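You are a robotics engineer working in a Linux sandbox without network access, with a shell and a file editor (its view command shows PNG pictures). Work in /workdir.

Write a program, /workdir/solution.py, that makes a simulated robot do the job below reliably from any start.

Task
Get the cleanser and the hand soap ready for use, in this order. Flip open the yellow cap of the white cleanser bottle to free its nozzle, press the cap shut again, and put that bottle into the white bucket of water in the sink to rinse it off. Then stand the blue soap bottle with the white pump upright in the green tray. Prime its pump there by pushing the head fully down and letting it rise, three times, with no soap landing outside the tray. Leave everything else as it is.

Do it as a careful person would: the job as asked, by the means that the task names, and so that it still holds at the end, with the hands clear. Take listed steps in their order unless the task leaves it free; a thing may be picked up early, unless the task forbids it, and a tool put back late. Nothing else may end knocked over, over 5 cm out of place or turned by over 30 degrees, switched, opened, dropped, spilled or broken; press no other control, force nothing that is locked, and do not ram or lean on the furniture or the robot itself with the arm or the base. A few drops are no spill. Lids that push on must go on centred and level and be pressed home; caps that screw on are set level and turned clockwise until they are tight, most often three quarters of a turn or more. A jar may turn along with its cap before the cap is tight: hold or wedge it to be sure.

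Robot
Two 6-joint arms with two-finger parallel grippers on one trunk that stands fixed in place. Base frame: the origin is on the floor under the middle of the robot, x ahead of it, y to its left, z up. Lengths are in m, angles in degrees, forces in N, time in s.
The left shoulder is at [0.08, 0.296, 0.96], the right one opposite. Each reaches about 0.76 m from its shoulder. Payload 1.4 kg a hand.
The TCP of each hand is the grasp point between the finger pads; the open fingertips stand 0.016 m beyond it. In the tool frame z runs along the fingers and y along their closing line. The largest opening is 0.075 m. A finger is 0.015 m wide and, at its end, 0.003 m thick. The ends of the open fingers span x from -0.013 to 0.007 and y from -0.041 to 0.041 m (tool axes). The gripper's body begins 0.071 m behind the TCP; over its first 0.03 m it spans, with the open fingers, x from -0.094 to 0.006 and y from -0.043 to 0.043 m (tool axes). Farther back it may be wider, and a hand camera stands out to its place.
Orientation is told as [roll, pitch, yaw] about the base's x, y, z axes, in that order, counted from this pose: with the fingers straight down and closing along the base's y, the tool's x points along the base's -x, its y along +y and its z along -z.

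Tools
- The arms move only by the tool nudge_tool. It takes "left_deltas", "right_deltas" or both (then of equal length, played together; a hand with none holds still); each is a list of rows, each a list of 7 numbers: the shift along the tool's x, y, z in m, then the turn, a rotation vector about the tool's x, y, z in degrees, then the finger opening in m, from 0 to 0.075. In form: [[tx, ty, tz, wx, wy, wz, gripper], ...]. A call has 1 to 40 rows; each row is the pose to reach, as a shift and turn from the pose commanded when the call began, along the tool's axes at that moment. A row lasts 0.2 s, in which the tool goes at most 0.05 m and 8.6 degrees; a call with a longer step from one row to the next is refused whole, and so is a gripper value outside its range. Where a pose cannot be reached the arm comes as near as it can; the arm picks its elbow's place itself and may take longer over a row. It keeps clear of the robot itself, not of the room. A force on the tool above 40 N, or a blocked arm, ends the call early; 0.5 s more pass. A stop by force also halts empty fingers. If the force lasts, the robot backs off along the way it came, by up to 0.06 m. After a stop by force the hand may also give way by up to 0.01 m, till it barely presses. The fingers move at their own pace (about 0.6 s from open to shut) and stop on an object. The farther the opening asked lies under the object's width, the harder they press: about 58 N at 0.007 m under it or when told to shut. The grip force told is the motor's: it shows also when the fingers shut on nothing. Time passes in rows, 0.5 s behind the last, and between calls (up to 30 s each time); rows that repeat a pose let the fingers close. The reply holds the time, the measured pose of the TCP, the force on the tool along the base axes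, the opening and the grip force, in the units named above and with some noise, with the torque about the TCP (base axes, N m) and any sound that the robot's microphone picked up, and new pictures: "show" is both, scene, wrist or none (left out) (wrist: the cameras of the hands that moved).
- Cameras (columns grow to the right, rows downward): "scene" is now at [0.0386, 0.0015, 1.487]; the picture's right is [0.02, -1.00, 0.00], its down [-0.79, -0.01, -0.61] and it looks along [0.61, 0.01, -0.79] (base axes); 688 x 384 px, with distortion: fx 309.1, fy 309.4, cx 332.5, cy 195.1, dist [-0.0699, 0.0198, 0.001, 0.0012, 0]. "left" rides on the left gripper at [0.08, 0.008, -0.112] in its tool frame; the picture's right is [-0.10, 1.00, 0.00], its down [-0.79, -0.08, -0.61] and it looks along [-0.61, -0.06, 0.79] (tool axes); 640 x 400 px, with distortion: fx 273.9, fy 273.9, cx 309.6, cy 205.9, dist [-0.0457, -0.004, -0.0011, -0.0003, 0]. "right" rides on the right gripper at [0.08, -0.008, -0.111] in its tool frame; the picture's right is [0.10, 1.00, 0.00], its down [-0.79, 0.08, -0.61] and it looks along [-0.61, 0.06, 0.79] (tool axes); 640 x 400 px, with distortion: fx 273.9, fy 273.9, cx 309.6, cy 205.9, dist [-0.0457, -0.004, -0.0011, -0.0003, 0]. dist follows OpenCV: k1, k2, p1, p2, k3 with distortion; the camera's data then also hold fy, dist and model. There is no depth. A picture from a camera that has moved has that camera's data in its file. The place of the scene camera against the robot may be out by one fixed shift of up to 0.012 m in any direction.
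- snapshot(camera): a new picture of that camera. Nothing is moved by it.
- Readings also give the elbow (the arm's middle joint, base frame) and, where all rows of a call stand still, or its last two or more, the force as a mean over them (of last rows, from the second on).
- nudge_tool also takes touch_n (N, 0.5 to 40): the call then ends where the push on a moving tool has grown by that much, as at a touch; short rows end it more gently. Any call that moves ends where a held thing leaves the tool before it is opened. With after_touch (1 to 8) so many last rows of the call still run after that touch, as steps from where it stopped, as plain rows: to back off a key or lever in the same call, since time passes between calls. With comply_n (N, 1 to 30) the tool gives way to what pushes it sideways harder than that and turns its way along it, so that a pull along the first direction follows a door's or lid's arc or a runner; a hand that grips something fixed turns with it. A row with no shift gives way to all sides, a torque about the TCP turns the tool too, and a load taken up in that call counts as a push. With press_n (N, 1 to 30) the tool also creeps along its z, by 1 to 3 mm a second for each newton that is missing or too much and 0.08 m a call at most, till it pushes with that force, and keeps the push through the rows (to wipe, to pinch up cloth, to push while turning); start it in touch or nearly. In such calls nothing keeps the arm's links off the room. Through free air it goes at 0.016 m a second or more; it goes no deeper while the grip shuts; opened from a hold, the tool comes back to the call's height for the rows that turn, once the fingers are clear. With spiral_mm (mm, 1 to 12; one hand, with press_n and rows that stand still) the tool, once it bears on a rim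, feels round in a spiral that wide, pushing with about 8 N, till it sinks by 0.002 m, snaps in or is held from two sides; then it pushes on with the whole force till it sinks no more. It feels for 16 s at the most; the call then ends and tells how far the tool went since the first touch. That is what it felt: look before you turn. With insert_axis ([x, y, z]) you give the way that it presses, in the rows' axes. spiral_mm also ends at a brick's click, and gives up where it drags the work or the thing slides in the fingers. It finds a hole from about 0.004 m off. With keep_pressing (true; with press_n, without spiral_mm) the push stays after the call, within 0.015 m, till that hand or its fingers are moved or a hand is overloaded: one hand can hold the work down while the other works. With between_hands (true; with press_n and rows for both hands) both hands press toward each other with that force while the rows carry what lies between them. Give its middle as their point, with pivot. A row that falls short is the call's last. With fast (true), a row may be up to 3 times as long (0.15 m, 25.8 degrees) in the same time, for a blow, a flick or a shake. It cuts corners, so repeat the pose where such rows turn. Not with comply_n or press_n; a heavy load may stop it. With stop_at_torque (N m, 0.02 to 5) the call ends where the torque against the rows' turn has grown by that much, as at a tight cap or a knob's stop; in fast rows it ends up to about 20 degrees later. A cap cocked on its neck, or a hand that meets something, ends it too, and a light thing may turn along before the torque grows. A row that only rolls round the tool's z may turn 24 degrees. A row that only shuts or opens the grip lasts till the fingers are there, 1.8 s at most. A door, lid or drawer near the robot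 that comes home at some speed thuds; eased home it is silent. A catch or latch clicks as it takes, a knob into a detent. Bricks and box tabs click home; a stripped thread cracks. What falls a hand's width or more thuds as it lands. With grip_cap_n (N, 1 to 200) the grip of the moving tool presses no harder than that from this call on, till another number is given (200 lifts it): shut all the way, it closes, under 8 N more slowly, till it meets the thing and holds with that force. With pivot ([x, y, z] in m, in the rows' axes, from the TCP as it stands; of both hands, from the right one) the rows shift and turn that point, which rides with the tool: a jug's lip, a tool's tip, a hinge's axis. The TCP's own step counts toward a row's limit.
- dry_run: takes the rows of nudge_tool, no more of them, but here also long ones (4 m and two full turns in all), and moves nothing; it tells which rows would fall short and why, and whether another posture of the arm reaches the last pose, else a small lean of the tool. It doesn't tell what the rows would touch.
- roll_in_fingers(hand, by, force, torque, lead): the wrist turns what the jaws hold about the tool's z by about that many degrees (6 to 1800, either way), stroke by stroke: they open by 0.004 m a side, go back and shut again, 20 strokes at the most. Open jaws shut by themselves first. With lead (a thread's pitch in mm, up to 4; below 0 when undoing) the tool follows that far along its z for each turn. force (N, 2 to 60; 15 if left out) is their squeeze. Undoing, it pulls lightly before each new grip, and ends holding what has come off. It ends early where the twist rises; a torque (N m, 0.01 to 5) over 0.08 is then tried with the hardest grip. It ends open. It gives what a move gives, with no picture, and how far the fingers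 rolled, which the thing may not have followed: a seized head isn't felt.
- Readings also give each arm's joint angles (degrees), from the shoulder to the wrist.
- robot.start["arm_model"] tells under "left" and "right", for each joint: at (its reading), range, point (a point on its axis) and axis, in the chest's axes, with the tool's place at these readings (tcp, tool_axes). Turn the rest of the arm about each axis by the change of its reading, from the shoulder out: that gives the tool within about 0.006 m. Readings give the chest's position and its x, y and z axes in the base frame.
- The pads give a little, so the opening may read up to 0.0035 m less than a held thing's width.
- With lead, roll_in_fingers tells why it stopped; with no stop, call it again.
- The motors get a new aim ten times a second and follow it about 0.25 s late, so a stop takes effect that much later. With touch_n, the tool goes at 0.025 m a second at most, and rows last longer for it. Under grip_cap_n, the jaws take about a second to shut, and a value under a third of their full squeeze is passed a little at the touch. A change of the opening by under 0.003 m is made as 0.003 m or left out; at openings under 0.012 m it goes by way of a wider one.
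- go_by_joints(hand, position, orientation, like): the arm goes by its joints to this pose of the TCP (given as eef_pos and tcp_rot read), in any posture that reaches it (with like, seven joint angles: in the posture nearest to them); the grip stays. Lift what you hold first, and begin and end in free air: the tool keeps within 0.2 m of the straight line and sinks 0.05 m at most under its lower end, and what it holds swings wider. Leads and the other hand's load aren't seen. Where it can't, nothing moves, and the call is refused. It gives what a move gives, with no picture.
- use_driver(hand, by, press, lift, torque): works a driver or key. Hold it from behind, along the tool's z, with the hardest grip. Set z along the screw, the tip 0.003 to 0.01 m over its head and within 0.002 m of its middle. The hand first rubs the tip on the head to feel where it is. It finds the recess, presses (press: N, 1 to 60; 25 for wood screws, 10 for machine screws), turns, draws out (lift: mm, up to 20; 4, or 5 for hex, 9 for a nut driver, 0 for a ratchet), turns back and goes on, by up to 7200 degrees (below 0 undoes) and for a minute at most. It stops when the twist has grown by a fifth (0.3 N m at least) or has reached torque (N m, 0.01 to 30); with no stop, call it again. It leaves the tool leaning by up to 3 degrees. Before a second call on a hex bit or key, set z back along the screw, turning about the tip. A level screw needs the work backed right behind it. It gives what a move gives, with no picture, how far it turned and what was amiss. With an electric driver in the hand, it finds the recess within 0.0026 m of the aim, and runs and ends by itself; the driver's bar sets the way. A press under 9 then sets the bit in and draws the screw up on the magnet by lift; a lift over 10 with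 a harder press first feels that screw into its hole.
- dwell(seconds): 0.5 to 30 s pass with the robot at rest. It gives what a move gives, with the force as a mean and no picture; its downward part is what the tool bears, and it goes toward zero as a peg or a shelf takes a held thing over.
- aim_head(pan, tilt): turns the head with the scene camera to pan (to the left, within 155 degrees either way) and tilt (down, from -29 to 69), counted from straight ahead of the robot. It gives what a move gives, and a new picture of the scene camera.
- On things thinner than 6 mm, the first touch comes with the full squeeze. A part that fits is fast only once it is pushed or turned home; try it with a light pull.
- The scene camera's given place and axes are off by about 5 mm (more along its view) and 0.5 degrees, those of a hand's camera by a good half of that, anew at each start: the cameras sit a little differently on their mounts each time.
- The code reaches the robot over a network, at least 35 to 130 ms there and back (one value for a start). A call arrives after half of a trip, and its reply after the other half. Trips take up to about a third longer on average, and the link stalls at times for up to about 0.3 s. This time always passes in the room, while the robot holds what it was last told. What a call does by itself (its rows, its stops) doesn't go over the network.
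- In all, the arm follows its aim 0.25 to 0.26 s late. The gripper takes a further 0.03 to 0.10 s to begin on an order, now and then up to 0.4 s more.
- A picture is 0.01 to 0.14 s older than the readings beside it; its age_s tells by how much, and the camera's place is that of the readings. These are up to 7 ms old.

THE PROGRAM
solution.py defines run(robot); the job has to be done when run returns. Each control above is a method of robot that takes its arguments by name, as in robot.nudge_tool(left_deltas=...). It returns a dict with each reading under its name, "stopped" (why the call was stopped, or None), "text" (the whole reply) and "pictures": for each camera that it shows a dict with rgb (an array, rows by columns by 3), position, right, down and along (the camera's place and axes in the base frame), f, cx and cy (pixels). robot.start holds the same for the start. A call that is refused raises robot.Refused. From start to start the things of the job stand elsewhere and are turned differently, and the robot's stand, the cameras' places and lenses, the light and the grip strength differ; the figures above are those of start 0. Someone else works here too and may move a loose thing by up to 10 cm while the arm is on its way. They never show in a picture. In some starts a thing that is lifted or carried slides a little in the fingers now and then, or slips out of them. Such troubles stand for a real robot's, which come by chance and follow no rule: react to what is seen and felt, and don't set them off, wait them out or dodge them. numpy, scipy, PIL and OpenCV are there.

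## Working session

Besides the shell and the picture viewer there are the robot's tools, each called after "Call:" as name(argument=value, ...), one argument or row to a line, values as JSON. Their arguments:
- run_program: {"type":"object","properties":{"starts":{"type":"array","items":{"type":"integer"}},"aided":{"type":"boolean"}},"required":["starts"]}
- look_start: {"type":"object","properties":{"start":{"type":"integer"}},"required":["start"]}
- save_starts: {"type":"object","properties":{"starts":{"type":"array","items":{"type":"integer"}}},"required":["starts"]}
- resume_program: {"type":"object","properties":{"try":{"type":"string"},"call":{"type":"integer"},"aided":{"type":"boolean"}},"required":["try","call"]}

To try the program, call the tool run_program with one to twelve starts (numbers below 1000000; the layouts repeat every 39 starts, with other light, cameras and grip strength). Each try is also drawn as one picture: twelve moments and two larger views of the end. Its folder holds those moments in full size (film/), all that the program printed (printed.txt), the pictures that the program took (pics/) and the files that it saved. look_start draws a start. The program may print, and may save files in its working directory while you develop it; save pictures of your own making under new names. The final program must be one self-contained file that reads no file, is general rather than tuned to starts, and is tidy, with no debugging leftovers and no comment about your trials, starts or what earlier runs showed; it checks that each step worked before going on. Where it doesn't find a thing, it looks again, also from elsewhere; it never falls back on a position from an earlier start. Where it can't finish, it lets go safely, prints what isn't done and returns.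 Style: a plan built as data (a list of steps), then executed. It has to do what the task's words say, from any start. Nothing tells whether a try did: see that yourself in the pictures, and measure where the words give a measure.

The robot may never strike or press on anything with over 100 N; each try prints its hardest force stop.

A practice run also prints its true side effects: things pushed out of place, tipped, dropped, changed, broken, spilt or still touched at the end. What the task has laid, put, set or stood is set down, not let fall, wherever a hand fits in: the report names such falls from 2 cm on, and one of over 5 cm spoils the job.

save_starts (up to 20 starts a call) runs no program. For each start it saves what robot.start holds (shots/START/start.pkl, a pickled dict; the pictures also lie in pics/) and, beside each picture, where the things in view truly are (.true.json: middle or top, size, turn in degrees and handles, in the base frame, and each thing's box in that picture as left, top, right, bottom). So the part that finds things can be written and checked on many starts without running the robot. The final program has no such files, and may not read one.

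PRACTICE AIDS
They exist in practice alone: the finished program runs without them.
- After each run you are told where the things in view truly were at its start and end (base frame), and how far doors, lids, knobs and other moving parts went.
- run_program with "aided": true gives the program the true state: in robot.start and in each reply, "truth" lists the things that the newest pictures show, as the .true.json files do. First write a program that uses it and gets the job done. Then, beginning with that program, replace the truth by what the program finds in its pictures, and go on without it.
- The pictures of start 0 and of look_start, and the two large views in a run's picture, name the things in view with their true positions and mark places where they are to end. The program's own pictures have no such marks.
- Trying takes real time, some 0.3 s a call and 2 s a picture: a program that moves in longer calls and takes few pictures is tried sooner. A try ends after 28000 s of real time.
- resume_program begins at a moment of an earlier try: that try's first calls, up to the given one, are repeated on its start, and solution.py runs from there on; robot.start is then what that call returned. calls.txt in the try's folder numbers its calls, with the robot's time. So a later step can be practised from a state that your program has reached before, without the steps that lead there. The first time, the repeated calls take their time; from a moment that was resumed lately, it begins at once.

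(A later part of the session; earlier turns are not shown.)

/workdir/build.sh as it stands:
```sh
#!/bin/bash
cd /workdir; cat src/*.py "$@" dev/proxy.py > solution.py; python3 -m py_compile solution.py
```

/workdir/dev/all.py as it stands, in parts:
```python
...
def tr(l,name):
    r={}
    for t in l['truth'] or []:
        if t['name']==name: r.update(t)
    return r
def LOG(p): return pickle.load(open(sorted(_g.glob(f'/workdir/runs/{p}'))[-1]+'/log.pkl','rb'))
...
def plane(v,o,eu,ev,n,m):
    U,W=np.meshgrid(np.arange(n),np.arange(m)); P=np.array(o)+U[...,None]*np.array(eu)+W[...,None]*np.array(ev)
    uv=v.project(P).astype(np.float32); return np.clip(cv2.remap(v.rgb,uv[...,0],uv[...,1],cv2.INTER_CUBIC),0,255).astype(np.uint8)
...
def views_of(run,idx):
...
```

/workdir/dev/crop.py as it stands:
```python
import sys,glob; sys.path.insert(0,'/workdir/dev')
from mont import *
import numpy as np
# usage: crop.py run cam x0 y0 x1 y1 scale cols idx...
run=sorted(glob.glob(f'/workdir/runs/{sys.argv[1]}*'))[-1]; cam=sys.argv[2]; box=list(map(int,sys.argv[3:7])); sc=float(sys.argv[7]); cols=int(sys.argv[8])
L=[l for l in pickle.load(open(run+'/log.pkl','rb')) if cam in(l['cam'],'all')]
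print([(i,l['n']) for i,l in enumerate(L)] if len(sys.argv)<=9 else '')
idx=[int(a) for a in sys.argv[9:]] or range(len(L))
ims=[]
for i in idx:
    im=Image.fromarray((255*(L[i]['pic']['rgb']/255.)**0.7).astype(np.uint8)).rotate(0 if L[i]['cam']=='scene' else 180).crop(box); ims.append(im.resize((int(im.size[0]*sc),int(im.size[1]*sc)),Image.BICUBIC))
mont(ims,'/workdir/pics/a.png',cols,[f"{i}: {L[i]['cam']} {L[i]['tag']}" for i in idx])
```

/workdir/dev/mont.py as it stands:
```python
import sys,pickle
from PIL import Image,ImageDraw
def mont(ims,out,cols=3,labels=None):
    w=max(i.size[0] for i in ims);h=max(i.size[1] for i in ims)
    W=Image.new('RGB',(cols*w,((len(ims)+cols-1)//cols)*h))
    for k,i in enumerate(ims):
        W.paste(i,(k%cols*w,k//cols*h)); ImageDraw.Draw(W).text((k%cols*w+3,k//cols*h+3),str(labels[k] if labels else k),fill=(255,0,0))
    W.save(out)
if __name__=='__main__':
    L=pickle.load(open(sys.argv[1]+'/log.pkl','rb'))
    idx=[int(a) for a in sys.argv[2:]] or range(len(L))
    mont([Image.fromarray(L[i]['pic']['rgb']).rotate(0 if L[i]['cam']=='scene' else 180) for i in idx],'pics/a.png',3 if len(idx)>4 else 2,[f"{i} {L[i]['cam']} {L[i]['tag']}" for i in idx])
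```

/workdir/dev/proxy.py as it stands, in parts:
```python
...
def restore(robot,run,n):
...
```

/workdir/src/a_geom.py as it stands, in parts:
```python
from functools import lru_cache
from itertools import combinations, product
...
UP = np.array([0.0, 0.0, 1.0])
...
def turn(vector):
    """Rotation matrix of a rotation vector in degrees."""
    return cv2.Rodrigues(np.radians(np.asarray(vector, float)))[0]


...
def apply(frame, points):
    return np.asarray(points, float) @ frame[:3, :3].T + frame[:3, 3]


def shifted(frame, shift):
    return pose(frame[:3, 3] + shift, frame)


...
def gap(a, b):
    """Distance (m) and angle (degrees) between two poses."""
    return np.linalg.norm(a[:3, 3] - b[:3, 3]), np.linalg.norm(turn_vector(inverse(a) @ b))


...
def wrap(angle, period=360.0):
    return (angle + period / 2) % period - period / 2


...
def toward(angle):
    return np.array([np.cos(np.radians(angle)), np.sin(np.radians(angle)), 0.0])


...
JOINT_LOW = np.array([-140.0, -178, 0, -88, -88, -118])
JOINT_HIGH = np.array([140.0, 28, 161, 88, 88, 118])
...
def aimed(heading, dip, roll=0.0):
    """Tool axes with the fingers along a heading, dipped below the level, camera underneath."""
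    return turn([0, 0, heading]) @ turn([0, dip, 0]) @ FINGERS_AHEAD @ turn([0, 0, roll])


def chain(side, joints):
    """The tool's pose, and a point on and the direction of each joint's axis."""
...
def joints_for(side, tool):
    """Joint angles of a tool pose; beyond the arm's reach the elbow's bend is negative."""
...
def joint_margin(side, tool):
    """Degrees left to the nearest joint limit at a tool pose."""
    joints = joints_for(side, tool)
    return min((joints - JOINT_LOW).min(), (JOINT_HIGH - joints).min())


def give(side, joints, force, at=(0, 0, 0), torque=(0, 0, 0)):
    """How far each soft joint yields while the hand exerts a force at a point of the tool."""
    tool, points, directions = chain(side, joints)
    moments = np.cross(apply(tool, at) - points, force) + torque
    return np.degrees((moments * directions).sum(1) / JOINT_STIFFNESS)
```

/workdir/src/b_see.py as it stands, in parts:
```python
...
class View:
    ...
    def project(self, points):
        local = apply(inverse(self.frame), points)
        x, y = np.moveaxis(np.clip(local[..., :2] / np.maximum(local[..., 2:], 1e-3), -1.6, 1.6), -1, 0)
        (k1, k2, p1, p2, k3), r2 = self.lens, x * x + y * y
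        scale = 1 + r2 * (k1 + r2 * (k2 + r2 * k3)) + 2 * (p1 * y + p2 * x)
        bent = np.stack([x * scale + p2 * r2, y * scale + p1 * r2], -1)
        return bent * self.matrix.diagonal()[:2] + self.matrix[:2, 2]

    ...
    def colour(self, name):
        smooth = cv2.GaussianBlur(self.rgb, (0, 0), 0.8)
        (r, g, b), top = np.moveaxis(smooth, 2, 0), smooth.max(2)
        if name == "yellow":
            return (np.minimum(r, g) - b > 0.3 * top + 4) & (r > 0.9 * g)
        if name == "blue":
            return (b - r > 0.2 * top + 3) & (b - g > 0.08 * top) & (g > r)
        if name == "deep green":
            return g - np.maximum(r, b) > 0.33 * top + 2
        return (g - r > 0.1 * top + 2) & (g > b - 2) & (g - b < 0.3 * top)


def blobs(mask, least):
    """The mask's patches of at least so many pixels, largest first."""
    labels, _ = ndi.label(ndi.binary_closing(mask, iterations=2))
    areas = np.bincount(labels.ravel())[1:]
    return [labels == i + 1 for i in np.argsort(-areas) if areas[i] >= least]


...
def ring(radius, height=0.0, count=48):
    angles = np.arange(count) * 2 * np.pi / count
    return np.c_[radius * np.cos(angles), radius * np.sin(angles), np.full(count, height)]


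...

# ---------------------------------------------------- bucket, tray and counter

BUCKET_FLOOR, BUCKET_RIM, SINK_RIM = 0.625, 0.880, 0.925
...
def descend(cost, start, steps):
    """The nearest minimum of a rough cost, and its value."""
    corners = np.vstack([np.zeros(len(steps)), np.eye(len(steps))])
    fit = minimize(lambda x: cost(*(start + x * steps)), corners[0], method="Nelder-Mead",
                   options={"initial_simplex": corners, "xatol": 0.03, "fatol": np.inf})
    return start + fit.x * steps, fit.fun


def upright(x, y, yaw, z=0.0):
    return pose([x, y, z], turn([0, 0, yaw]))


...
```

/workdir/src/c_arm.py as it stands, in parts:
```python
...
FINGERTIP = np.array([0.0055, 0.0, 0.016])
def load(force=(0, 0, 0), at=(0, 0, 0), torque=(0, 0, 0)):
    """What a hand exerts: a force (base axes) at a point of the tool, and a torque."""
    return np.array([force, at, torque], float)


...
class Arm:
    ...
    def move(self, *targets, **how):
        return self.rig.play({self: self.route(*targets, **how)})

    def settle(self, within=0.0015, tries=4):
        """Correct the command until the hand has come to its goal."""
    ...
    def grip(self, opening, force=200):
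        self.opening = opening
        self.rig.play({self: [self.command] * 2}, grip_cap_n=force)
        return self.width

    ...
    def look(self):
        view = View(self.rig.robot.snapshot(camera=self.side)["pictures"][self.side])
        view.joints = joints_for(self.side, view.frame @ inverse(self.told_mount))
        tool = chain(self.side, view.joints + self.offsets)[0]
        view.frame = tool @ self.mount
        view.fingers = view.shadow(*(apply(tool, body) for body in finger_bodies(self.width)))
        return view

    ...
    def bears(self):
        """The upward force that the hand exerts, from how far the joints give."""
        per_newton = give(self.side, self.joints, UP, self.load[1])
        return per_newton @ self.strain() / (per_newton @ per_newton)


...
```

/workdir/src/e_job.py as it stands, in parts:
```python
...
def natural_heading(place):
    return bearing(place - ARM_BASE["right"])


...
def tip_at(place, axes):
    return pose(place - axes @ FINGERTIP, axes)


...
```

Call:
resume_program(
  try="013_start9",
  call=137,
  aided=true,
)

```text
start 9: the program ran to its end; ended at 302 s after 89 calls; force stops 0; side effects: hand soap pump was pressed out of turn; picture: runs/016_start9/film.png
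truly, at the start (base frame, m): cream cleanser flip lid middle [0.525, -0.254, 1.038], turned to -0.0 degrees (shut 0.0, open 150.0); cream cleanser middle [0.525, -0.254, 0.931], turned -14.0 degrees; bucket middle [0.653, 0.029, 0.751], turned -84.0 degrees; hand soap bottle middle [0.753, -0.259, 0.894], turned -79.0 degrees; hand soap pump middle [0.751, -0.256, 0.976], slid to -0.0 (shut 0.0, open 0.009); peg tray middle [0.462, -0.424, 0.934], turned 174.0 degrees; bucket handle middle [0.667, -0.106, 0.886], turned to -0.0 degrees (shut 0.0, open 164.0); tall plastic cup middle [0.665, -0.182, 0.695], turned -90.0 degrees; measuring cup middle [0.727, 0.362, 0.957], turned -63.0 degrees
truly, at the end (base frame, m): cream cleanser flip lid middle [0.63, 0.073, 0.836], turned to -0.0 degrees (shut 0.0, open 150.0); cream cleanser middle [0.63, 0.073, 0.729], turned 74.0 degrees; bucket middle [0.646, 0.021, 0.751], turned -87.0 degrees; hand soap bottle middle [0.465, -0.422, 0.984], turned -78.0 degrees; peg tray top [0.462, -0.424, 0.918], turned 174.0 degrees; hand soap pump middle [0.463, -0.419, 1.066], slid to -0.0 (shut 0.0, open 0.009); peg tray middle [0.462, -0.424, 0.934], turned 174.0 degrees; soil level dial middle [0.581, -0.604, 1.024], turned to 76.0 degrees (shut 0.0, open 114.0); wash temperature dial middle [0.581, -0.712, 1.024], turned to 76.0 degrees (shut 0.0, open 114.0); bucket handle middle [0.652, -0.116, 0.886], turned to -0.0 degrees (shut 0.0, open 164.0)
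truly, parts that move: cream cleanser flip lid turns from 0 (shut) to 150 (open) degrees: -0 at the start, -0 to 0.4 on the way, -0 at the end; hand soap pump slides from 0 (shut) to 9 (open) mm: -0 at the start, -0 to 9 on the way, -0 at the end; bucket handle turns from 0 (shut) to 164 (open) degrees: -0 at the start, -0 to -0 on the way, -0 at the end; castile soap pump slides from 0 (shut) to 9 (open) mm: -0 at the start, -0 to -0 on the way, -0 at the end; soil level dial turns from 0 (shut) to 114 (open) degrees: 76 at the start, 76 to 76 on the way, 76 at the end; swivel spout turns from -35 (shut) to 60 (open) degrees: 35.5 at the start, 35.5 to 35.5 on the way, 35.5 at the end; cold tap handle turns from 0 (shut) to 80 (open) degrees: 0 at the start, 0 to 0 on the way, 0 at the end; hot tap handle turns from 0 (shut) to 80 (open) degrees: 0 at the start, 0 to 0 on the way, 0 at the end
(0, 0) -> 1.4 1.4 z -1.4 F -0.5
(-3, 0) -> -2.8 0.4 z -1.4 F -1.1
(-6, 0) -> -3.7 1.3 z -1.1 F -0.5
(4, 0) -> 6.1 0.4 z -2.2 F -0.7
(8, 0) -> 11.7 1.9 z -3.3 F -0.4
(14, 0) -> 17.4 2.4 z -5.7 F -0.2
(0, 3) -> 1.9 5.0 z -2.2 F -0.6
(0, 6) -> 2.0 8.2 z -2.8 F -0.7
(0, -3) -> 1.4 -3.1 z -1.6 F -1.4
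(0, -6) -> 2.0 -4.0 z -1.5 F -0.5
(0, 8) -> 3.0 10.0 z -4.9 F -0.1
(-8, 0) -> -6.3 1.6 z -1.3 F -1.0
{'name': 'hand soap bottle', 'centre': [0.465, -0.422, 0.984], 'size': [0.04, 0.066, 0.132], 'yaw': -78.0, 'tilt': 0, 'foot_top_z': [0.918, 1.05]}
10 -> 3.3 1.5 z -10.7 F -9.4 lag 0.059 13.0 0.006 0
17 -> 5.2 2.0 z -16.8 F -16.1 lag 0.100 22.3 0.009 0
17 -> 5.2 1.9 z -16.8 F -16.1 lag 0.100 22.3 0.009 0
19 -> 5.7 3.1 z -19.7 F -18.2 lag 0.109 24.7 0.009 0
21 -> 5.7 2.6 z -23.1 F -20.3 lag 0.118 27.0 0.009 0
23 -> 6.2 2.8 z -24.3 F -22.2 lag 0.128 29.4 0.009 0
25 -> 6.6 3.1 z -24.8 F -24.4 lag 0.138 32.1 0.009 0
```

```bash
cd /workdir && cat > dev/e6.py <<'E'

def main(robot):
    j=restore(robot,'013',137); a=j.arm
    def top():
        a.look(); return np.array(PX.T['hand soap pump']['handles'][0])+PX.D+[0.001,0.001,.001]
    n=toward(117); m=toward(207)
    for dip,op,u,w in [(45,0,0,0),(25,0,0,0),(45,.008,-3,0),(25,.008,-3,0),(45,0,-3,0),(45,0,4,0),(45,0,0,4),(45,0,0,-4),(25,0,-3,0),(45,.008,-5,0),(45,0,-5,0),(25,0,-5,0),(45,0,-7,0)]:
        s=top(); T=tip_at(s+(u*n+w*m)/1000,aimed(-15,dip))
        a.move(shifted(T,.02*UP))
        if op!=a.opening: a.grip(op)
        a.move(shifted(T,.004*UP),speed=.04); a.settle(.001); a.move(T,exert=load(-3*UP,FINGERTIP),speed=.02); e0=(apply(a.pose,FINGERTIP)-s)*1e3
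        st=a.move(shifted(T,-.015*UP),exert=load(-18*UP,FINGERTIP),speed=.04); a.look()
        e=(apply(a.pose,FINGERTIP)-s)*1e3; print((dip,op,u,w),'%.1f %.1f z %.1f'%(e0@n,e0@m,e0[2]),'-> %.1f %.1f z %.1f'%(e@n,e@m,e[2]),'F %.1f'%a.bears(),'lag %.3f %.1f'%gap(a.command,a.read_pose),PX.T['hand soap pump']['now'],PX.T['hand soap bottle']['tilt'],a.width)
        if PX.T['hand soap bottle']['tilt']>20: break
        a.move(T,exert=load(),speed=.05); a.move(shifted(T,.02*UP))
E
./build.sh dev/e6.py
```

```text
(no output)
```

Call:
resume_program(
  try="013_start9",
  call=137,
  aided=true,
)

```text
start 9: the program ran to its end; ended at 301 s after 84 calls; force stops 0; side effects: hand soap tipped; picture: runs/017_start9/film.png
truly, at the start (base frame, m): cream cleanser flip lid middle [0.525, -0.254, 1.038], turned to -0.0 degrees (shut 0.0, open 150.0); cream cleanser middle [0.525, -0.254, 0.931], turned -14.0 degrees; bucket middle [0.653, 0.029, 0.751], turned -84.0 degrees; hand soap bottle middle [0.753, -0.259, 0.894], turned -79.0 degrees; hand soap pump middle [0.751, -0.256, 0.976], slid to -0.0 (shut 0.0, open 0.009); peg tray middle [0.462, -0.424, 0.934], turned 174.0 degrees; bucket handle middle [0.667, -0.106, 0.886], turned to -0.0 degrees (shut 0.0, open 164.0); tall plastic cup middle [0.665, -0.182, 0.695], turned -90.0 degrees; measuring cup middle [0.727, 0.362, 0.957], turned -63.0 degrees
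truly, at the end (base frame, m): cream cleanser flip lid middle [0.63, 0.073, 0.836], turned to -0.0 degrees (shut 0.0, open 150.0); cream cleanser middle [0.63, 0.073, 0.729], turned 74.0 degrees; bucket middle [0.646, 0.021, 0.751], turned -87.0 degrees; hand soap bottle middle [0.51, -0.448, 0.95], turned 0.0 degrees; peg tray top [0.46, -0.428, 0.918], turned 175.0 degrees; hand soap pump middle [0.548, -0.518, 0.967], slid to -0.0 (shut 0.0, open 0.009); peg tray middle [0.46, -0.428, 0.934], turned 175.0 degrees; soil level dial middle [0.581, -0.604, 1.024], turned to 76.0 degrees (shut 0.0, open 114.0); wash temperature dial middle [0.581, -0.712, 1.024], turned to 76.0 degrees (shut 0.0, open 114.0); bucket handle middle [0.652, -0.116, 0.886], turned to -0.0 degrees (shut 0.0, open 164.0); tall plastic cup middle [0.665, -0.182, 0.695], turned -90.0 degrees
truly, parts that move: cream cleanser flip lid turns from 0 (shut) to 150 (open) degrees: -0 at the start, -0 to -0 on the way, -0 at the end; hand soap pump slides from 0 (shut) to 9 (open) mm: -0 at the start, -0 to 9 on the way, -0 at the end; bucket handle turns from 0 (shut) to 164 (open) degrees: -0 at the start, -0 to -0 on the way, -0 at the end; soil level dial turns from 0 (shut) to 114 (open) degrees: 76 at the start, 76 to 76 on the way, 76 at the end; wash temperature dial turns from 0 (shut) to 114 (open) degrees: 76 at the start, 76 to 76 on the way, 76 at the end; castile soap pump slides from 0 (shut) to 9 (open) mm: -0 at the start, -0 to -0 on the way, -0 at the end
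(45, 0, 0, 0) 1.0 1.2 z -1.1 -> 3.1 3.2 z -18.6 F -17.3 lag 0.107 23.9 0.009 0 0.0
  !! 18 stopped in row 10 (right hand): the arm was blocked (hand on something outside); the commanded pose is now the measured one
(25, 0, 0, 0) 0.2 0.2 z -0.4 -> -2.6 -3.8 z 0.7 F -0.2 lag 0.002 0.4 -0.0 0 0.0
(45, 0.008, -3, 0) -1.8 2.1 z -1.3 -> 0.3 4.1 z -17.1 F -17.0 lag 0.107 23.7 0.009 0 0.008
  !! 39 stopped in row 10 (right hand): the arm was blocked (hand on something outside); the commanded pose is now the measured one
(25, 0.008, -3, 0) -2.6 0.4 z -0.6 -> -4.6 -3.2 z 0.8 F -0.3 lag 0.002 0.5 -0.0 0 0.008
(45, 0, -3, 0) -0.7 -0.6 z -1.0 -> 3.9 -1.8 z -16.4 F -17.5 lag 0.109 24.4 0.009 0 0.0
(45, 0, 4, 0) 5.6 1.5 z -1.8 -> 7.5 4.3 z -18.3 F -16.8 lag 0.106 23.4 0.009 0 0.0
(45, 0, 0, 4) 2.1 6.4 z -2.1 -> 4.1 7.9 z -19.3 F -17.0 lag 0.104 23.3 0.009 0 0.0
(45, 0, 0, -4) 2.0 -1.8 z -1.0 -> 53.8 47.5 z -106.2 F -0.0 lag 0.007 0.9 -0.0 76 0.0
```

```bash
cd /workdir && python3 dev/crop.py 017 right 270 185 390 305 2.2 5 3 7 11 13 15 | tail -1; cp pics/a.png pics/b.png; python3 dev/crop.py 016 right 270 185 390 305 2.2 5 3 4 5 7 9 | tail -1; python3 - <<'E'
import pickle
from PIL import Image
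print([(i,l['n'],l['cam']) for i,l in enumerate(pickle.load(open('/workdir/runs/017_start9/log.pkl','rb')))])
E
cp pics/a.png pics/c.png; python3 dev/crop.py 017 right 270 185 390 305 2.2 5 2 6 10 12 14; python3 -c "
import sys; sys.path.insert(0,'dev')
from mont import *
mont([Image.open('pics/a.png'),Image.open('pics/c.png')],'pics/a.png',1,['',''])"
```

```text
[(0, 1, 'left'), (1, 2, 'right'), (2, 3, 'right'), (3, 8, 'right'), (4, 11, 'right'), (5, 20, 'right'), (6, 23, 'right'), (7, 32, 'right'), (8, 35, 'right'), (9, 41, 'right'), (10, 44, 'right'), (11, 51, 'right'), (12, 54, 'right'), (13, 60, 'right'), (14, 63, 'right'), (15, 72, 'right'), (16, 75, 'right'), (17, 84, 'right')]
```

View /workdir/pics/a.png

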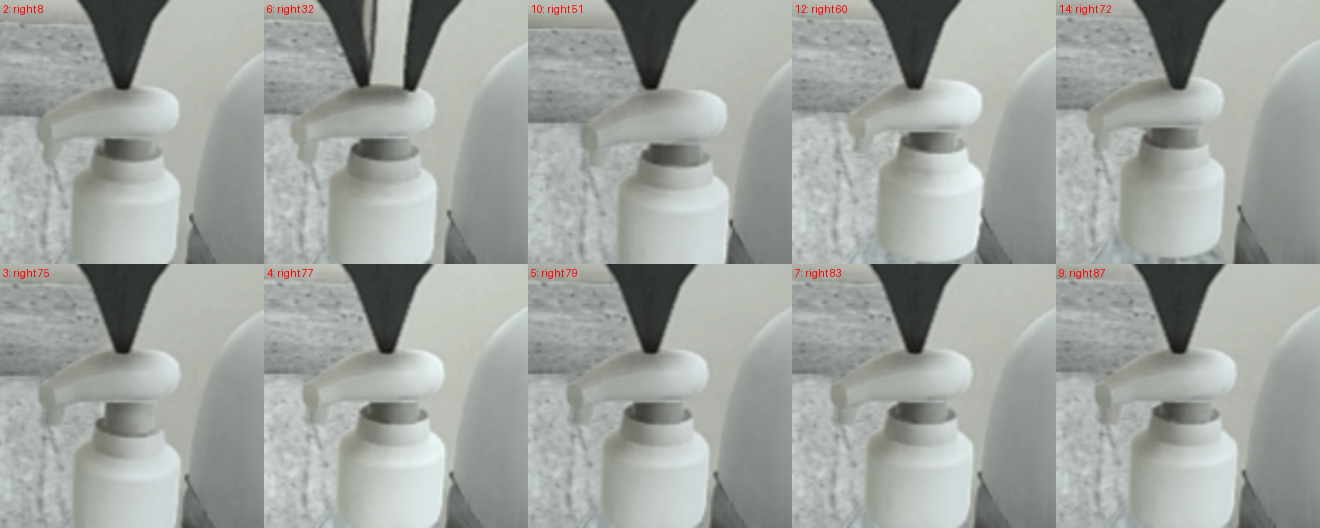

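```bash
cd /workdir && cat > dev/e6.py <<'E'

def main(robot):
    j=restore(robot,'013',137); a=j.arm
    def top():
        return np.array(PX.T['hand soap pump']['handles'][0])+PX.D+[0.001,0.001,.001]
    n=toward(-15); m=toward(75); a.look(); a.grip(.010)
    for u,w in [(0,0),(2,0),(2,2),(2,-2),(0,2),(0,-2),(-3,0),(-3,2),(-3,-2),(4,0),(4,2),(4,-2),(-5,0),(6,0),(0,4),(0,-4)]:
        a.look(); s=top(); T=tip_at(s+(u*n+w*m)/1000,aimed(-15,45))
        a.move(shifted(T,.004*UP),speed=.04); a.settle(.001); a.move(T,exert=load(-3*UP,FINGERTIP),speed=.02); e0=(apply(a.pose,FINGERTIP)-s)*1e3
        st=a.move(shifted(T,-.015*UP),exert=load(-18*UP,FINGERTIP),speed=.04); a.look()
        e=(apply(a.pose,FINGERTIP)-s)*1e3; print((u,w),'%.1f %.1f z %.1f'%(e0@n,e0@m,e0[2]),'-> %.1f %.1f z %.1f'%(e@n,e@m,e[2]),'F %.1f'%a.bears(),PX.T['hand soap pump']['now'],PX.T['hand soap bottle']['tilt'],a.width)
        if PX.T['hand soap bottle']['tilt']>20: break
        a.move(T,exert=load(),speed=.05); a.move(shifted(T,.015*UP))
E
./build.sh dev/e6.py
```

```text
(no output)
```

Call:
resume_program(
  try="013_start9",
  call=137,
  aided=true,
)

```text
start 9: the program ran to its end; ended at 366 s after 135 calls; force stops 0; side effects: none; picture: runs/018_start9/film.png
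truly, at the start (base frame, m): cream cleanser flip lid middle [0.525, -0.254, 1.038], turned to -0.0 degrees (shut 0.0, open 150.0); cream cleanser middle [0.525, -0.254, 0.931], turned -14.0 degrees; bucket middle [0.653, 0.029, 0.751], turned -84.0 degrees; hand soap bottle middle [0.753, -0.259, 0.894], turned -79.0 degrees; hand soap pump middle [0.751, -0.256, 0.976], slid to -0.0 (shut 0.0, open 0.009); peg tray middle [0.462, -0.424, 0.934], turned 174.0 degrees; bucket handle middle [0.667, -0.106, 0.886], turned to -0.0 degrees (shut 0.0, open 164.0); tall plastic cup middle [0.665, -0.182, 0.695], turned -90.0 degrees; measuring cup middle [0.727, 0.362, 0.957], turned -63.0 degrees
truly, at the end (base frame, m): cream cleanser flip lid middle [0.63, 0.073, 0.836], turned to -0.0 degrees (shut 0.0, open 150.0); cream cleanser middle [0.63, 0.073, 0.729], turned 74.0 degrees; bucket middle [0.646, 0.021, 0.751], turned -87.0 degrees; hand soap bottle middle [0.463, -0.419, 0.984], turned -76.0 degrees; peg tray top [0.463, -0.424, 0.918], turned 174.0 degrees; hand soap pump middle [0.461, -0.417, 1.066], slid to -0.0 (shut 0.0, open 0.009); peg tray middle [0.463, -0.424, 0.934], turned 174.0 degrees; soil level dial middle [0.581, -0.604, 1.024], turned to 76.0 degrees (shut 0.0, open 114.0); wash temperature dial middle [0.581, -0.712, 1.024], turned to 76.0 degrees (shut 0.0, open 114.0); bucket handle middle [0.652, -0.116, 0.886], turned to -0.0 degrees (shut 0.0, open 164.0)
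truly, parts that move: cream cleanser flip lid turns from 0 (shut) to 150 (open) degrees: -0 at the start, -0 to -0 on the way, -0 at the end; hand soap pump slides from 0 (shut) to 9 (open) mm: -0 at the start, -0 to 9 on the way, -0 at the end; bucket handle turns from 0 (shut) to 164 (open) degrees: -0 at the start, -0 to -0 on the way, -0 at the end; soil level dial turns from 0 (shut) to 114 (open) degrees: 76 at the start, 76 to 76 on the way, 76 at the end; wash temperature dial turns from 0 (shut) to 114 (open) degrees: 76 at the start, 76 to 76 on the way, 76 at the end; castile soap pump slides from 0 (shut) to 9 (open) mm: -0 at the start, -0 to -0 on the way, -0 at the end
(0, 0) -0.7 -0.3 z -1.4 -> -4.0 -0.7 z -17.1 F -17.3 0.009 0 0.01
(2, 0) 0.7 -1.0 z -1.5 -> -2.2 -1.3 z -18.7 F -17.2 0.009 0 0.01
(2, 2) 2.2 1.3 z -1.1 -> -1.3 0.2 z -18.2 F -17.5 0.009 0 0.01
(2, -2) -1.6 -2.2 z -1.3 -> -4.0 -2.3 z -17.8 F -17.0 0.009 0 0.01
(0, 2) -3.1 2.1 z -1.5 -> -6.3 1.8 z -18.2 F -17.3 0.009 0 0.01
(0, -2) -2.4 -1.5 z -1.9 -> -6.1 -2.2 z -18.5 F -17.2 0.009 0 0.01
(-3, 0) -5.9 -0.2 z -1.7 -> -9.1 -0.2 z -19.2 F -17.0 0.009 1 0.01
(-3, 2) -7.0 3.2 z -2.1 -> -10.8 3.2 z -19.1 F -16.6 0.009 1 0.01
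(-3, -2) -5.3 -1.7 z -1.8 -> -9.1 -0.5 z -18.5 F -17.4 0.009 0 0.01
(4, 0) 2.9 -0.0 z -1.6 -> -0.0 -0.2 z -17.8 F -17.4 0.009 0 0.01
(4, 2) 2.1 2.5 z -0.8 -> 4.3 0.2 z -17.6 F -18.0 0.009 0 0.01
(4, -2) 1.5 -1.7 z -1.2 -> -2.4 -1.4 z -17.9 F -17.0 0.009 0 0.0103
(-5, 0) -8.1 1.5 z -2.4 -> -11.6 1.3 z -19.0 F -16.5 0.009 1 0.01
(6, 0) 4.0 0.4 z -1.1 -> 2.1 -0.3 z -16.8 F -17.1 0.009 0 0.01
(0, 4) -2.1 4.4 z -1.6 -> -5.7 3.3 z -18.3 F -17.0 0.009 0 0.01
(0, -4) -1.8 -3.8 z -1.3 -> -4.8 -3.9 z -17.7 F -17.2 0.009 0 0.01
```

```bash
cd /workdir && ls runs/018_start9/film; python3 - <<'E'
import sys; sys.path.insert(0,'/workdir/dev')
from all import *
L=LOG('018_*')
ims=[Image.fromarray(L[i]['pic']['rgb']).rotate(180).crop((170,180,470,400)).resize((600,440),Image.BICUBIC) for i in (-2,-1)]
f=Image.open('runs/018_start9/film.png'); ims.append(f.crop((360,720,560,867)).resize((600,440),Image.BICUBIC))
mont(ims,'pics/a.png',3)
for x,y in((.46,-.42),(.5,-.365),(.55,-.38),(.58,-.42),(.6,-.36),(.62,-.36)):
    best=[]
    for h in range(-70,71,5):
        for d in range(30,80,2):
            T=tip_at(np.array([x,y,1.075]),aimed(h,d)); U=shifted(T,.02*UP)
            q=joints_for('right',T); c=q+give('right',q,-18*UP,FINGERTIP)
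            if joint_margin('right',U)>8 and joints_for('right',U)[2]>16 and (JOINT_HIGH-c).min()>2 and (c-JOINT_LOW).min()>2: best.append((round(gap(chain('right',c)[0],T)[0],3),h,d,q.round()))
    print(x,y,min(best,key=lambda b:b[0]),min([b for b in best if abs(b[1]-natural_heading(np.array([x,y,0])))<8],key=lambda b:b[0]))
E
```

```text
00_201s.png
01_211s.png
02_224s.png
03_236s.png
04_250s.png
05_264s.png
06_294s.png
07_310s.png
08_327s.png
09_344s.png
10_362s.png
11_366s.png
0.46 -0.42 (np.float64(0.087), 30, 38, array([-30., -80.,  64.,  74.,  43., -47.])) (np.float64(0.09), -10, 52, array([-18., -81.,  60.,  72.,   5.,  -6.]))
0.5 -0.365 (np.float64(0.092), -55, 38, array([  4., -74.,  56.,  74., -43.,  46.])) (np.float64(0.094), -10, 52, array([ -8., -74.,  52.,  74.,  -1.,   2.]))
0.55 -0.38 (np.float64(0.105), -60, 30, array([  5., -63.,  46.,  70., -52.,  47.])) (np.float64(0.11), -15, 48, array([ -8., -65.,  42.,  71.,  -5.,   5.]))
0.58 -0.42 (np.float64(0.115), 35, 30, array([-26., -55.,  34.,  70.,  49., -42.])) (np.float64(0.125), -20, 44, array([-11., -59.,  36.,  68.,  -6.,   6.]))
0.6 -0.36 (np.float64(0.119), 40, 30, array([-18., -54.,  32.,  69.,  48., -39.])) (np.float64(0.127), -10, 44, array([ -6., -56.,  31.,  70.,  -3.,   3.]))
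0.62 -0.36 (np.float64(0.13), 35, 30, array([-17., -52.,  31.,  64.,  43., -32.])) (np.float64(0.14), 0, 40, array([ -8., -56.,  33.,  63.,   6.,  -5.]))
```

View /workdir/pics/a.png

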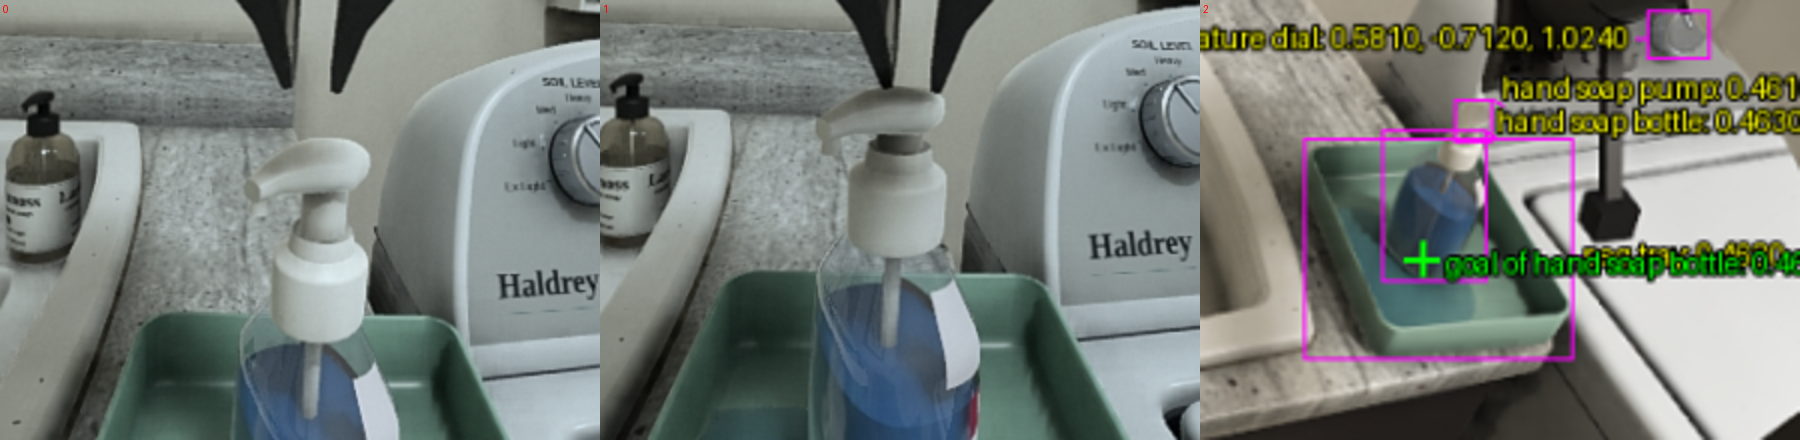

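```bash
cd /workdir && python3 - <<'E'
import sys; sys.path.insert(0,'/workdir/dev')
from all import *
V,D=views_of('013_*',[30,33])
ims=[]
for v,y in((V[0],.0373),(V[0],-.0373),(V[1],.0141)):
    T=v.tool; k=.0002
    im=plane(v,apply(T,[-.07,y,-.06]),T[:3,2]*k,T[:3,0]*k,450,450); im=(255*(im/255.)**.5).astype(np.uint8)
    for i in range(0,450,50): im[i,::6]=(255,0,0); im[::6,i]=(255,0,0); cv2.putText(im,'x%d'%(-70+i/5),(2,i+12),0,.35,(255,0,0)); cv2.putText(im,'z%d'%(-60+i/5),(i+2,445),0,.35,(255,0,0))
    ims.append(Image.fromarray(im))
mont(ims,'pics/a.png',3)
E
```

```text
(no output)
```

View /workdir/pics/a.png

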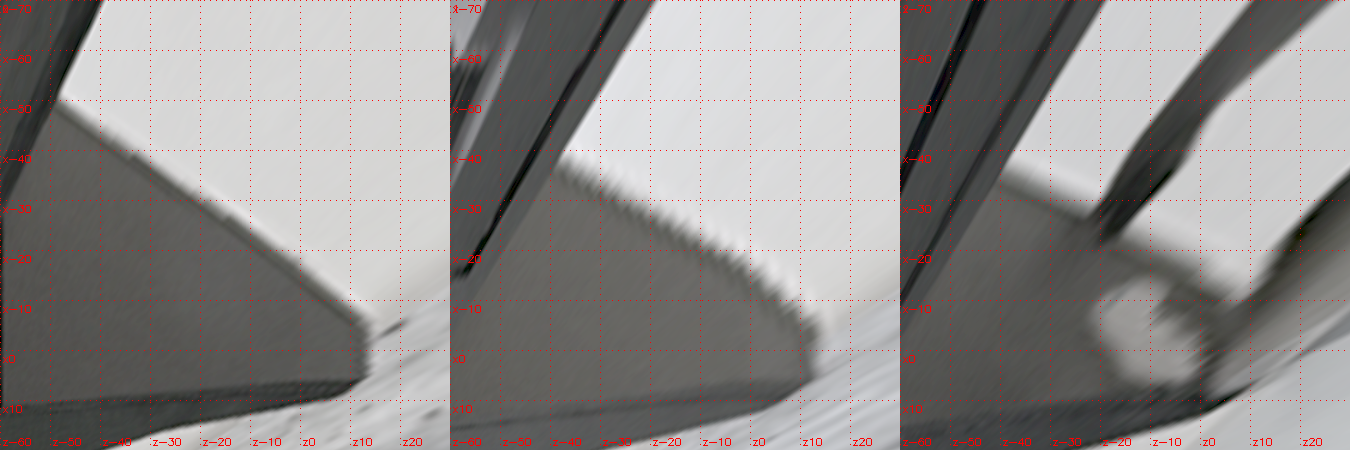

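```bash
cd /workdir && python3 - <<'E'
p='src/b_see.py'; s=open(p).read()
s=s.replace('''        if name == "deep green":''','''        if name == "crimson":
            return (r - g > 0.3 * top + 3) & (b > 0.9 * g)
        if name == "deep green":''')
s=s.replace('''

def blobs(mask, least):''','''
    @cached_property
    def edges(self):
        """Each pixel's edge as a complex number: its clearness, at twice the angle of its normal."""
        smooth = cv2.GaussianBlur(self.rgb, (0, 0), 0.8)
        slope = (cv2.Sobel(smooth, -1, 1, 0) + 1j * cv2.Sobel(smooth, -1, 0, 1)) / 8
        doubled = (slope ** 2).mean(2)
        return doubled / (abs(doubled) + 3 * np.sqrt(abs(doubled)) + 0.3) * ~ndi.binary_dilation(self.fingers, iterations=3)


def blobs(mask, least):''')
s=s.replace('''# ---------------------------------------------------- bucket, tray and counter
''','''# -------------------------------------------------------------------- soap

SOAP_HEIGHT, STROKE = 0.157, 0.009


def lathed(*profile):
    """A round body from pairs of depth and radius in millimetres."""
    return np.vstack([ring(radius, -depth, 32) for depth, radius in profile]) / 1000


def soap_section(depth, half_x=0.020, half_y=0.033):
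    """The soap bottle's oval, which lies a little askew to the nozzle."""
    return ring(1, -depth) * [half_x, half_y, 1] @ turn([0, 0, 15])


# The pump's frame lies in the middle of its risen head's top, with x along the nozzle.
PUMP_HEAD = lathed((0, 3), (0.5, 5.5), (2, 8.7), (4, 10.3), (6.5, 10.8), (9, 10.2), (11.3, 8))
PUMP_NECK = [lathed((10, 6.1), (26, 6.1)), lathed((25, 8.4), (32, 9.4)), lathed((30.5, 9.5), (34, 13.3), (52.8, 13.3))]
NOZZLE = np.vstack([ring(0.0029, 0.0275, 12)[:, ::-1] - 0.008 * UP, ring(0.0052, 0.008, 12)[:, ::-1] * [1, 1.4, 1] - 0.006 * UP])
SOAP_BODY = np.vstack([soap_section(0.088), soap_section(SOAP_HEIGHT)])


def silhouette(view, frame, bodies):
    """Pixels along the joint outline of convex bodies, and the edges to be expected there."""
    hulls = [cv2.convexHull(view.project(apply(frame, body)).astype(np.float32))[:, 0] @ [1, 1j] for body in bodies]
    sides = [np.roll(hull, -1) - hull + 1e-9 for hull in hulls]
    spots, normals = [], []
    for hull, side in zip(hulls, sides):
        ends = np.cumsum(abs(side))
        run = np.arange(0, ends[-1], 1.5)
        k = np.searchsorted(ends, run)
        along = side[k] / abs(side[k])
        spots.append(hull[k] + side[k] - along * (ends[k] - run))
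        normals.append(1j * along)
    spots, normals = np.concatenate(spots), np.concatenate(normals)
    inside = np.any([((spots[:, None] - hull) * abs(side) / side).imag.min(1) > 0.3 for hull, side in zip(hulls, sides)], 0)
    return spots[~inside], normals[~inside] ** 2


def edge_match(view, spots, expected):
    """From -1 to 1: how well the picture's edges at the pixels agree with those expected."""
    return (ndi.map_coordinates(view.edges, [spots.imag, spots.real], order=1) / expected).real.mean(-1)


def outline_match(views, frame, bodies):
    return np.mean([edge_match(view, *silhouette(view, frame, bodies)) for view in views])


# ---------------------------------------------------- bucket, tray and counter
''')
open(p,'w').write(s)
p='src/a_geom.py'; s=open(p).read()
s=s.replace('from functools import lru_cache','from functools import cached_property, lru_cache'); open(p,'w').write(s)
E
cat >> dev/all.py <<'E'

def soapcrop(v,P,bodies,S=380,half=.06,down=.045):
    u,w=v.project(apply(P,[0,0,-down])); r=half*v.focal/np.linalg.norm(P[:3,3]-v.place); k=S/2/r
    im=cv2.warpAffine(np.clip(255*(v.rgb/255)**.8,0,255).astype(np.uint8),np.array([[k,0,-(u-r)*k],[0,k,-(w-r)*k]]),(S,S),flags=cv2.INTER_CUBIC)
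    for z in silhouette(v,P,bodies)[0]: cv2.circle(im,(int(round((z.real-u+r)*k)),int(round((z.imag-w+r)*k))),0,(255,0,0),-1)
    return Image.fromarray(im).rotate(180)
E
sed -i 's/^    return Image.fromarray(im).rotate(180)def views_of/    return Image.fromarray(im).rotate(180)\ndef views_of/' dev/all.py
python3 - <<'E'
import sys; sys.path.insert(0,'/workdir/dev')
from all import *
ims=[]
for run,idx in(('012_*',[-3,-2,-1]),('013_*',[27,28,29,30]),('013_*',[39,40,41])):
    V,D=views_of(run,idx); b=tr(V[0].l,'hand soap bottle'); t=np.array(tr(V[0].l,'hand soap pump')['handles'][0])+D
    B=[PUMP_HEAD,NOZZLE,*PUMP_NECK]; t0=time.time()
    x,val=descend(lambda x,y,yaw,z:-outline_match(V,upright(x,y,yaw,z),B),np.r_[t[:2],b['yaw']+195,t[2]],[.002,.002,8,.002])
    P=upright(*x); print(run,(P[:3,3]-t)*1e3,wrap(x[2]-b['yaw']),val,[round(outline_match([v],P,B),2) for v in V],time.time()-t0)
    ims+=[soapcrop(v,P,B+[SOAP_BODY],320) for v in V]
mont(ims,'pics/a.png',5)
E
```

```text
012_* [ 3.145 -1.487 -0.722] -150.51955543528402 -0.3098887515835354 [np.float64(0.07), np.float64(0.43), np.float64(0.43)] 0.36194443702697754
013_* [-0.272  0.188  0.909] -161.67536814339536 -0.342822683766535 [np.float64(0.41), np.float64(0.36), np.float64(0.48), np.float64(0.13)] 0.3049585819244385
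013_* [ 2.012 -0.804  2.311] -160.88517676175672 -0.4874096465693813 [np.float64(0.44), np.float64(0.58), np.float64(0.44)] 0.2810087203979492
```

View /workdir/pics/a.png

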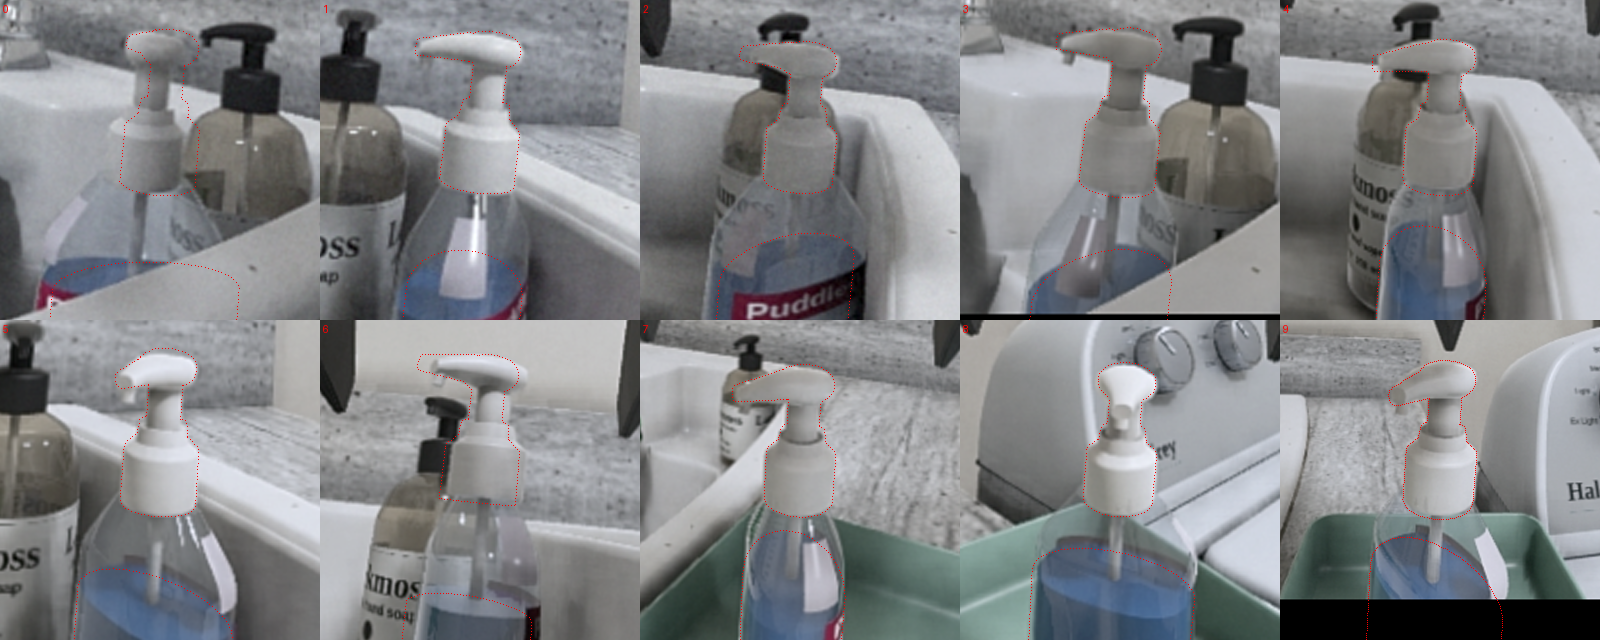

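```bash
cd /workdir && python3 dev/crop.py 013 all 0 0 688 400 0.75 3 33 34 35 22 24 26
```

```text
(no output)
```

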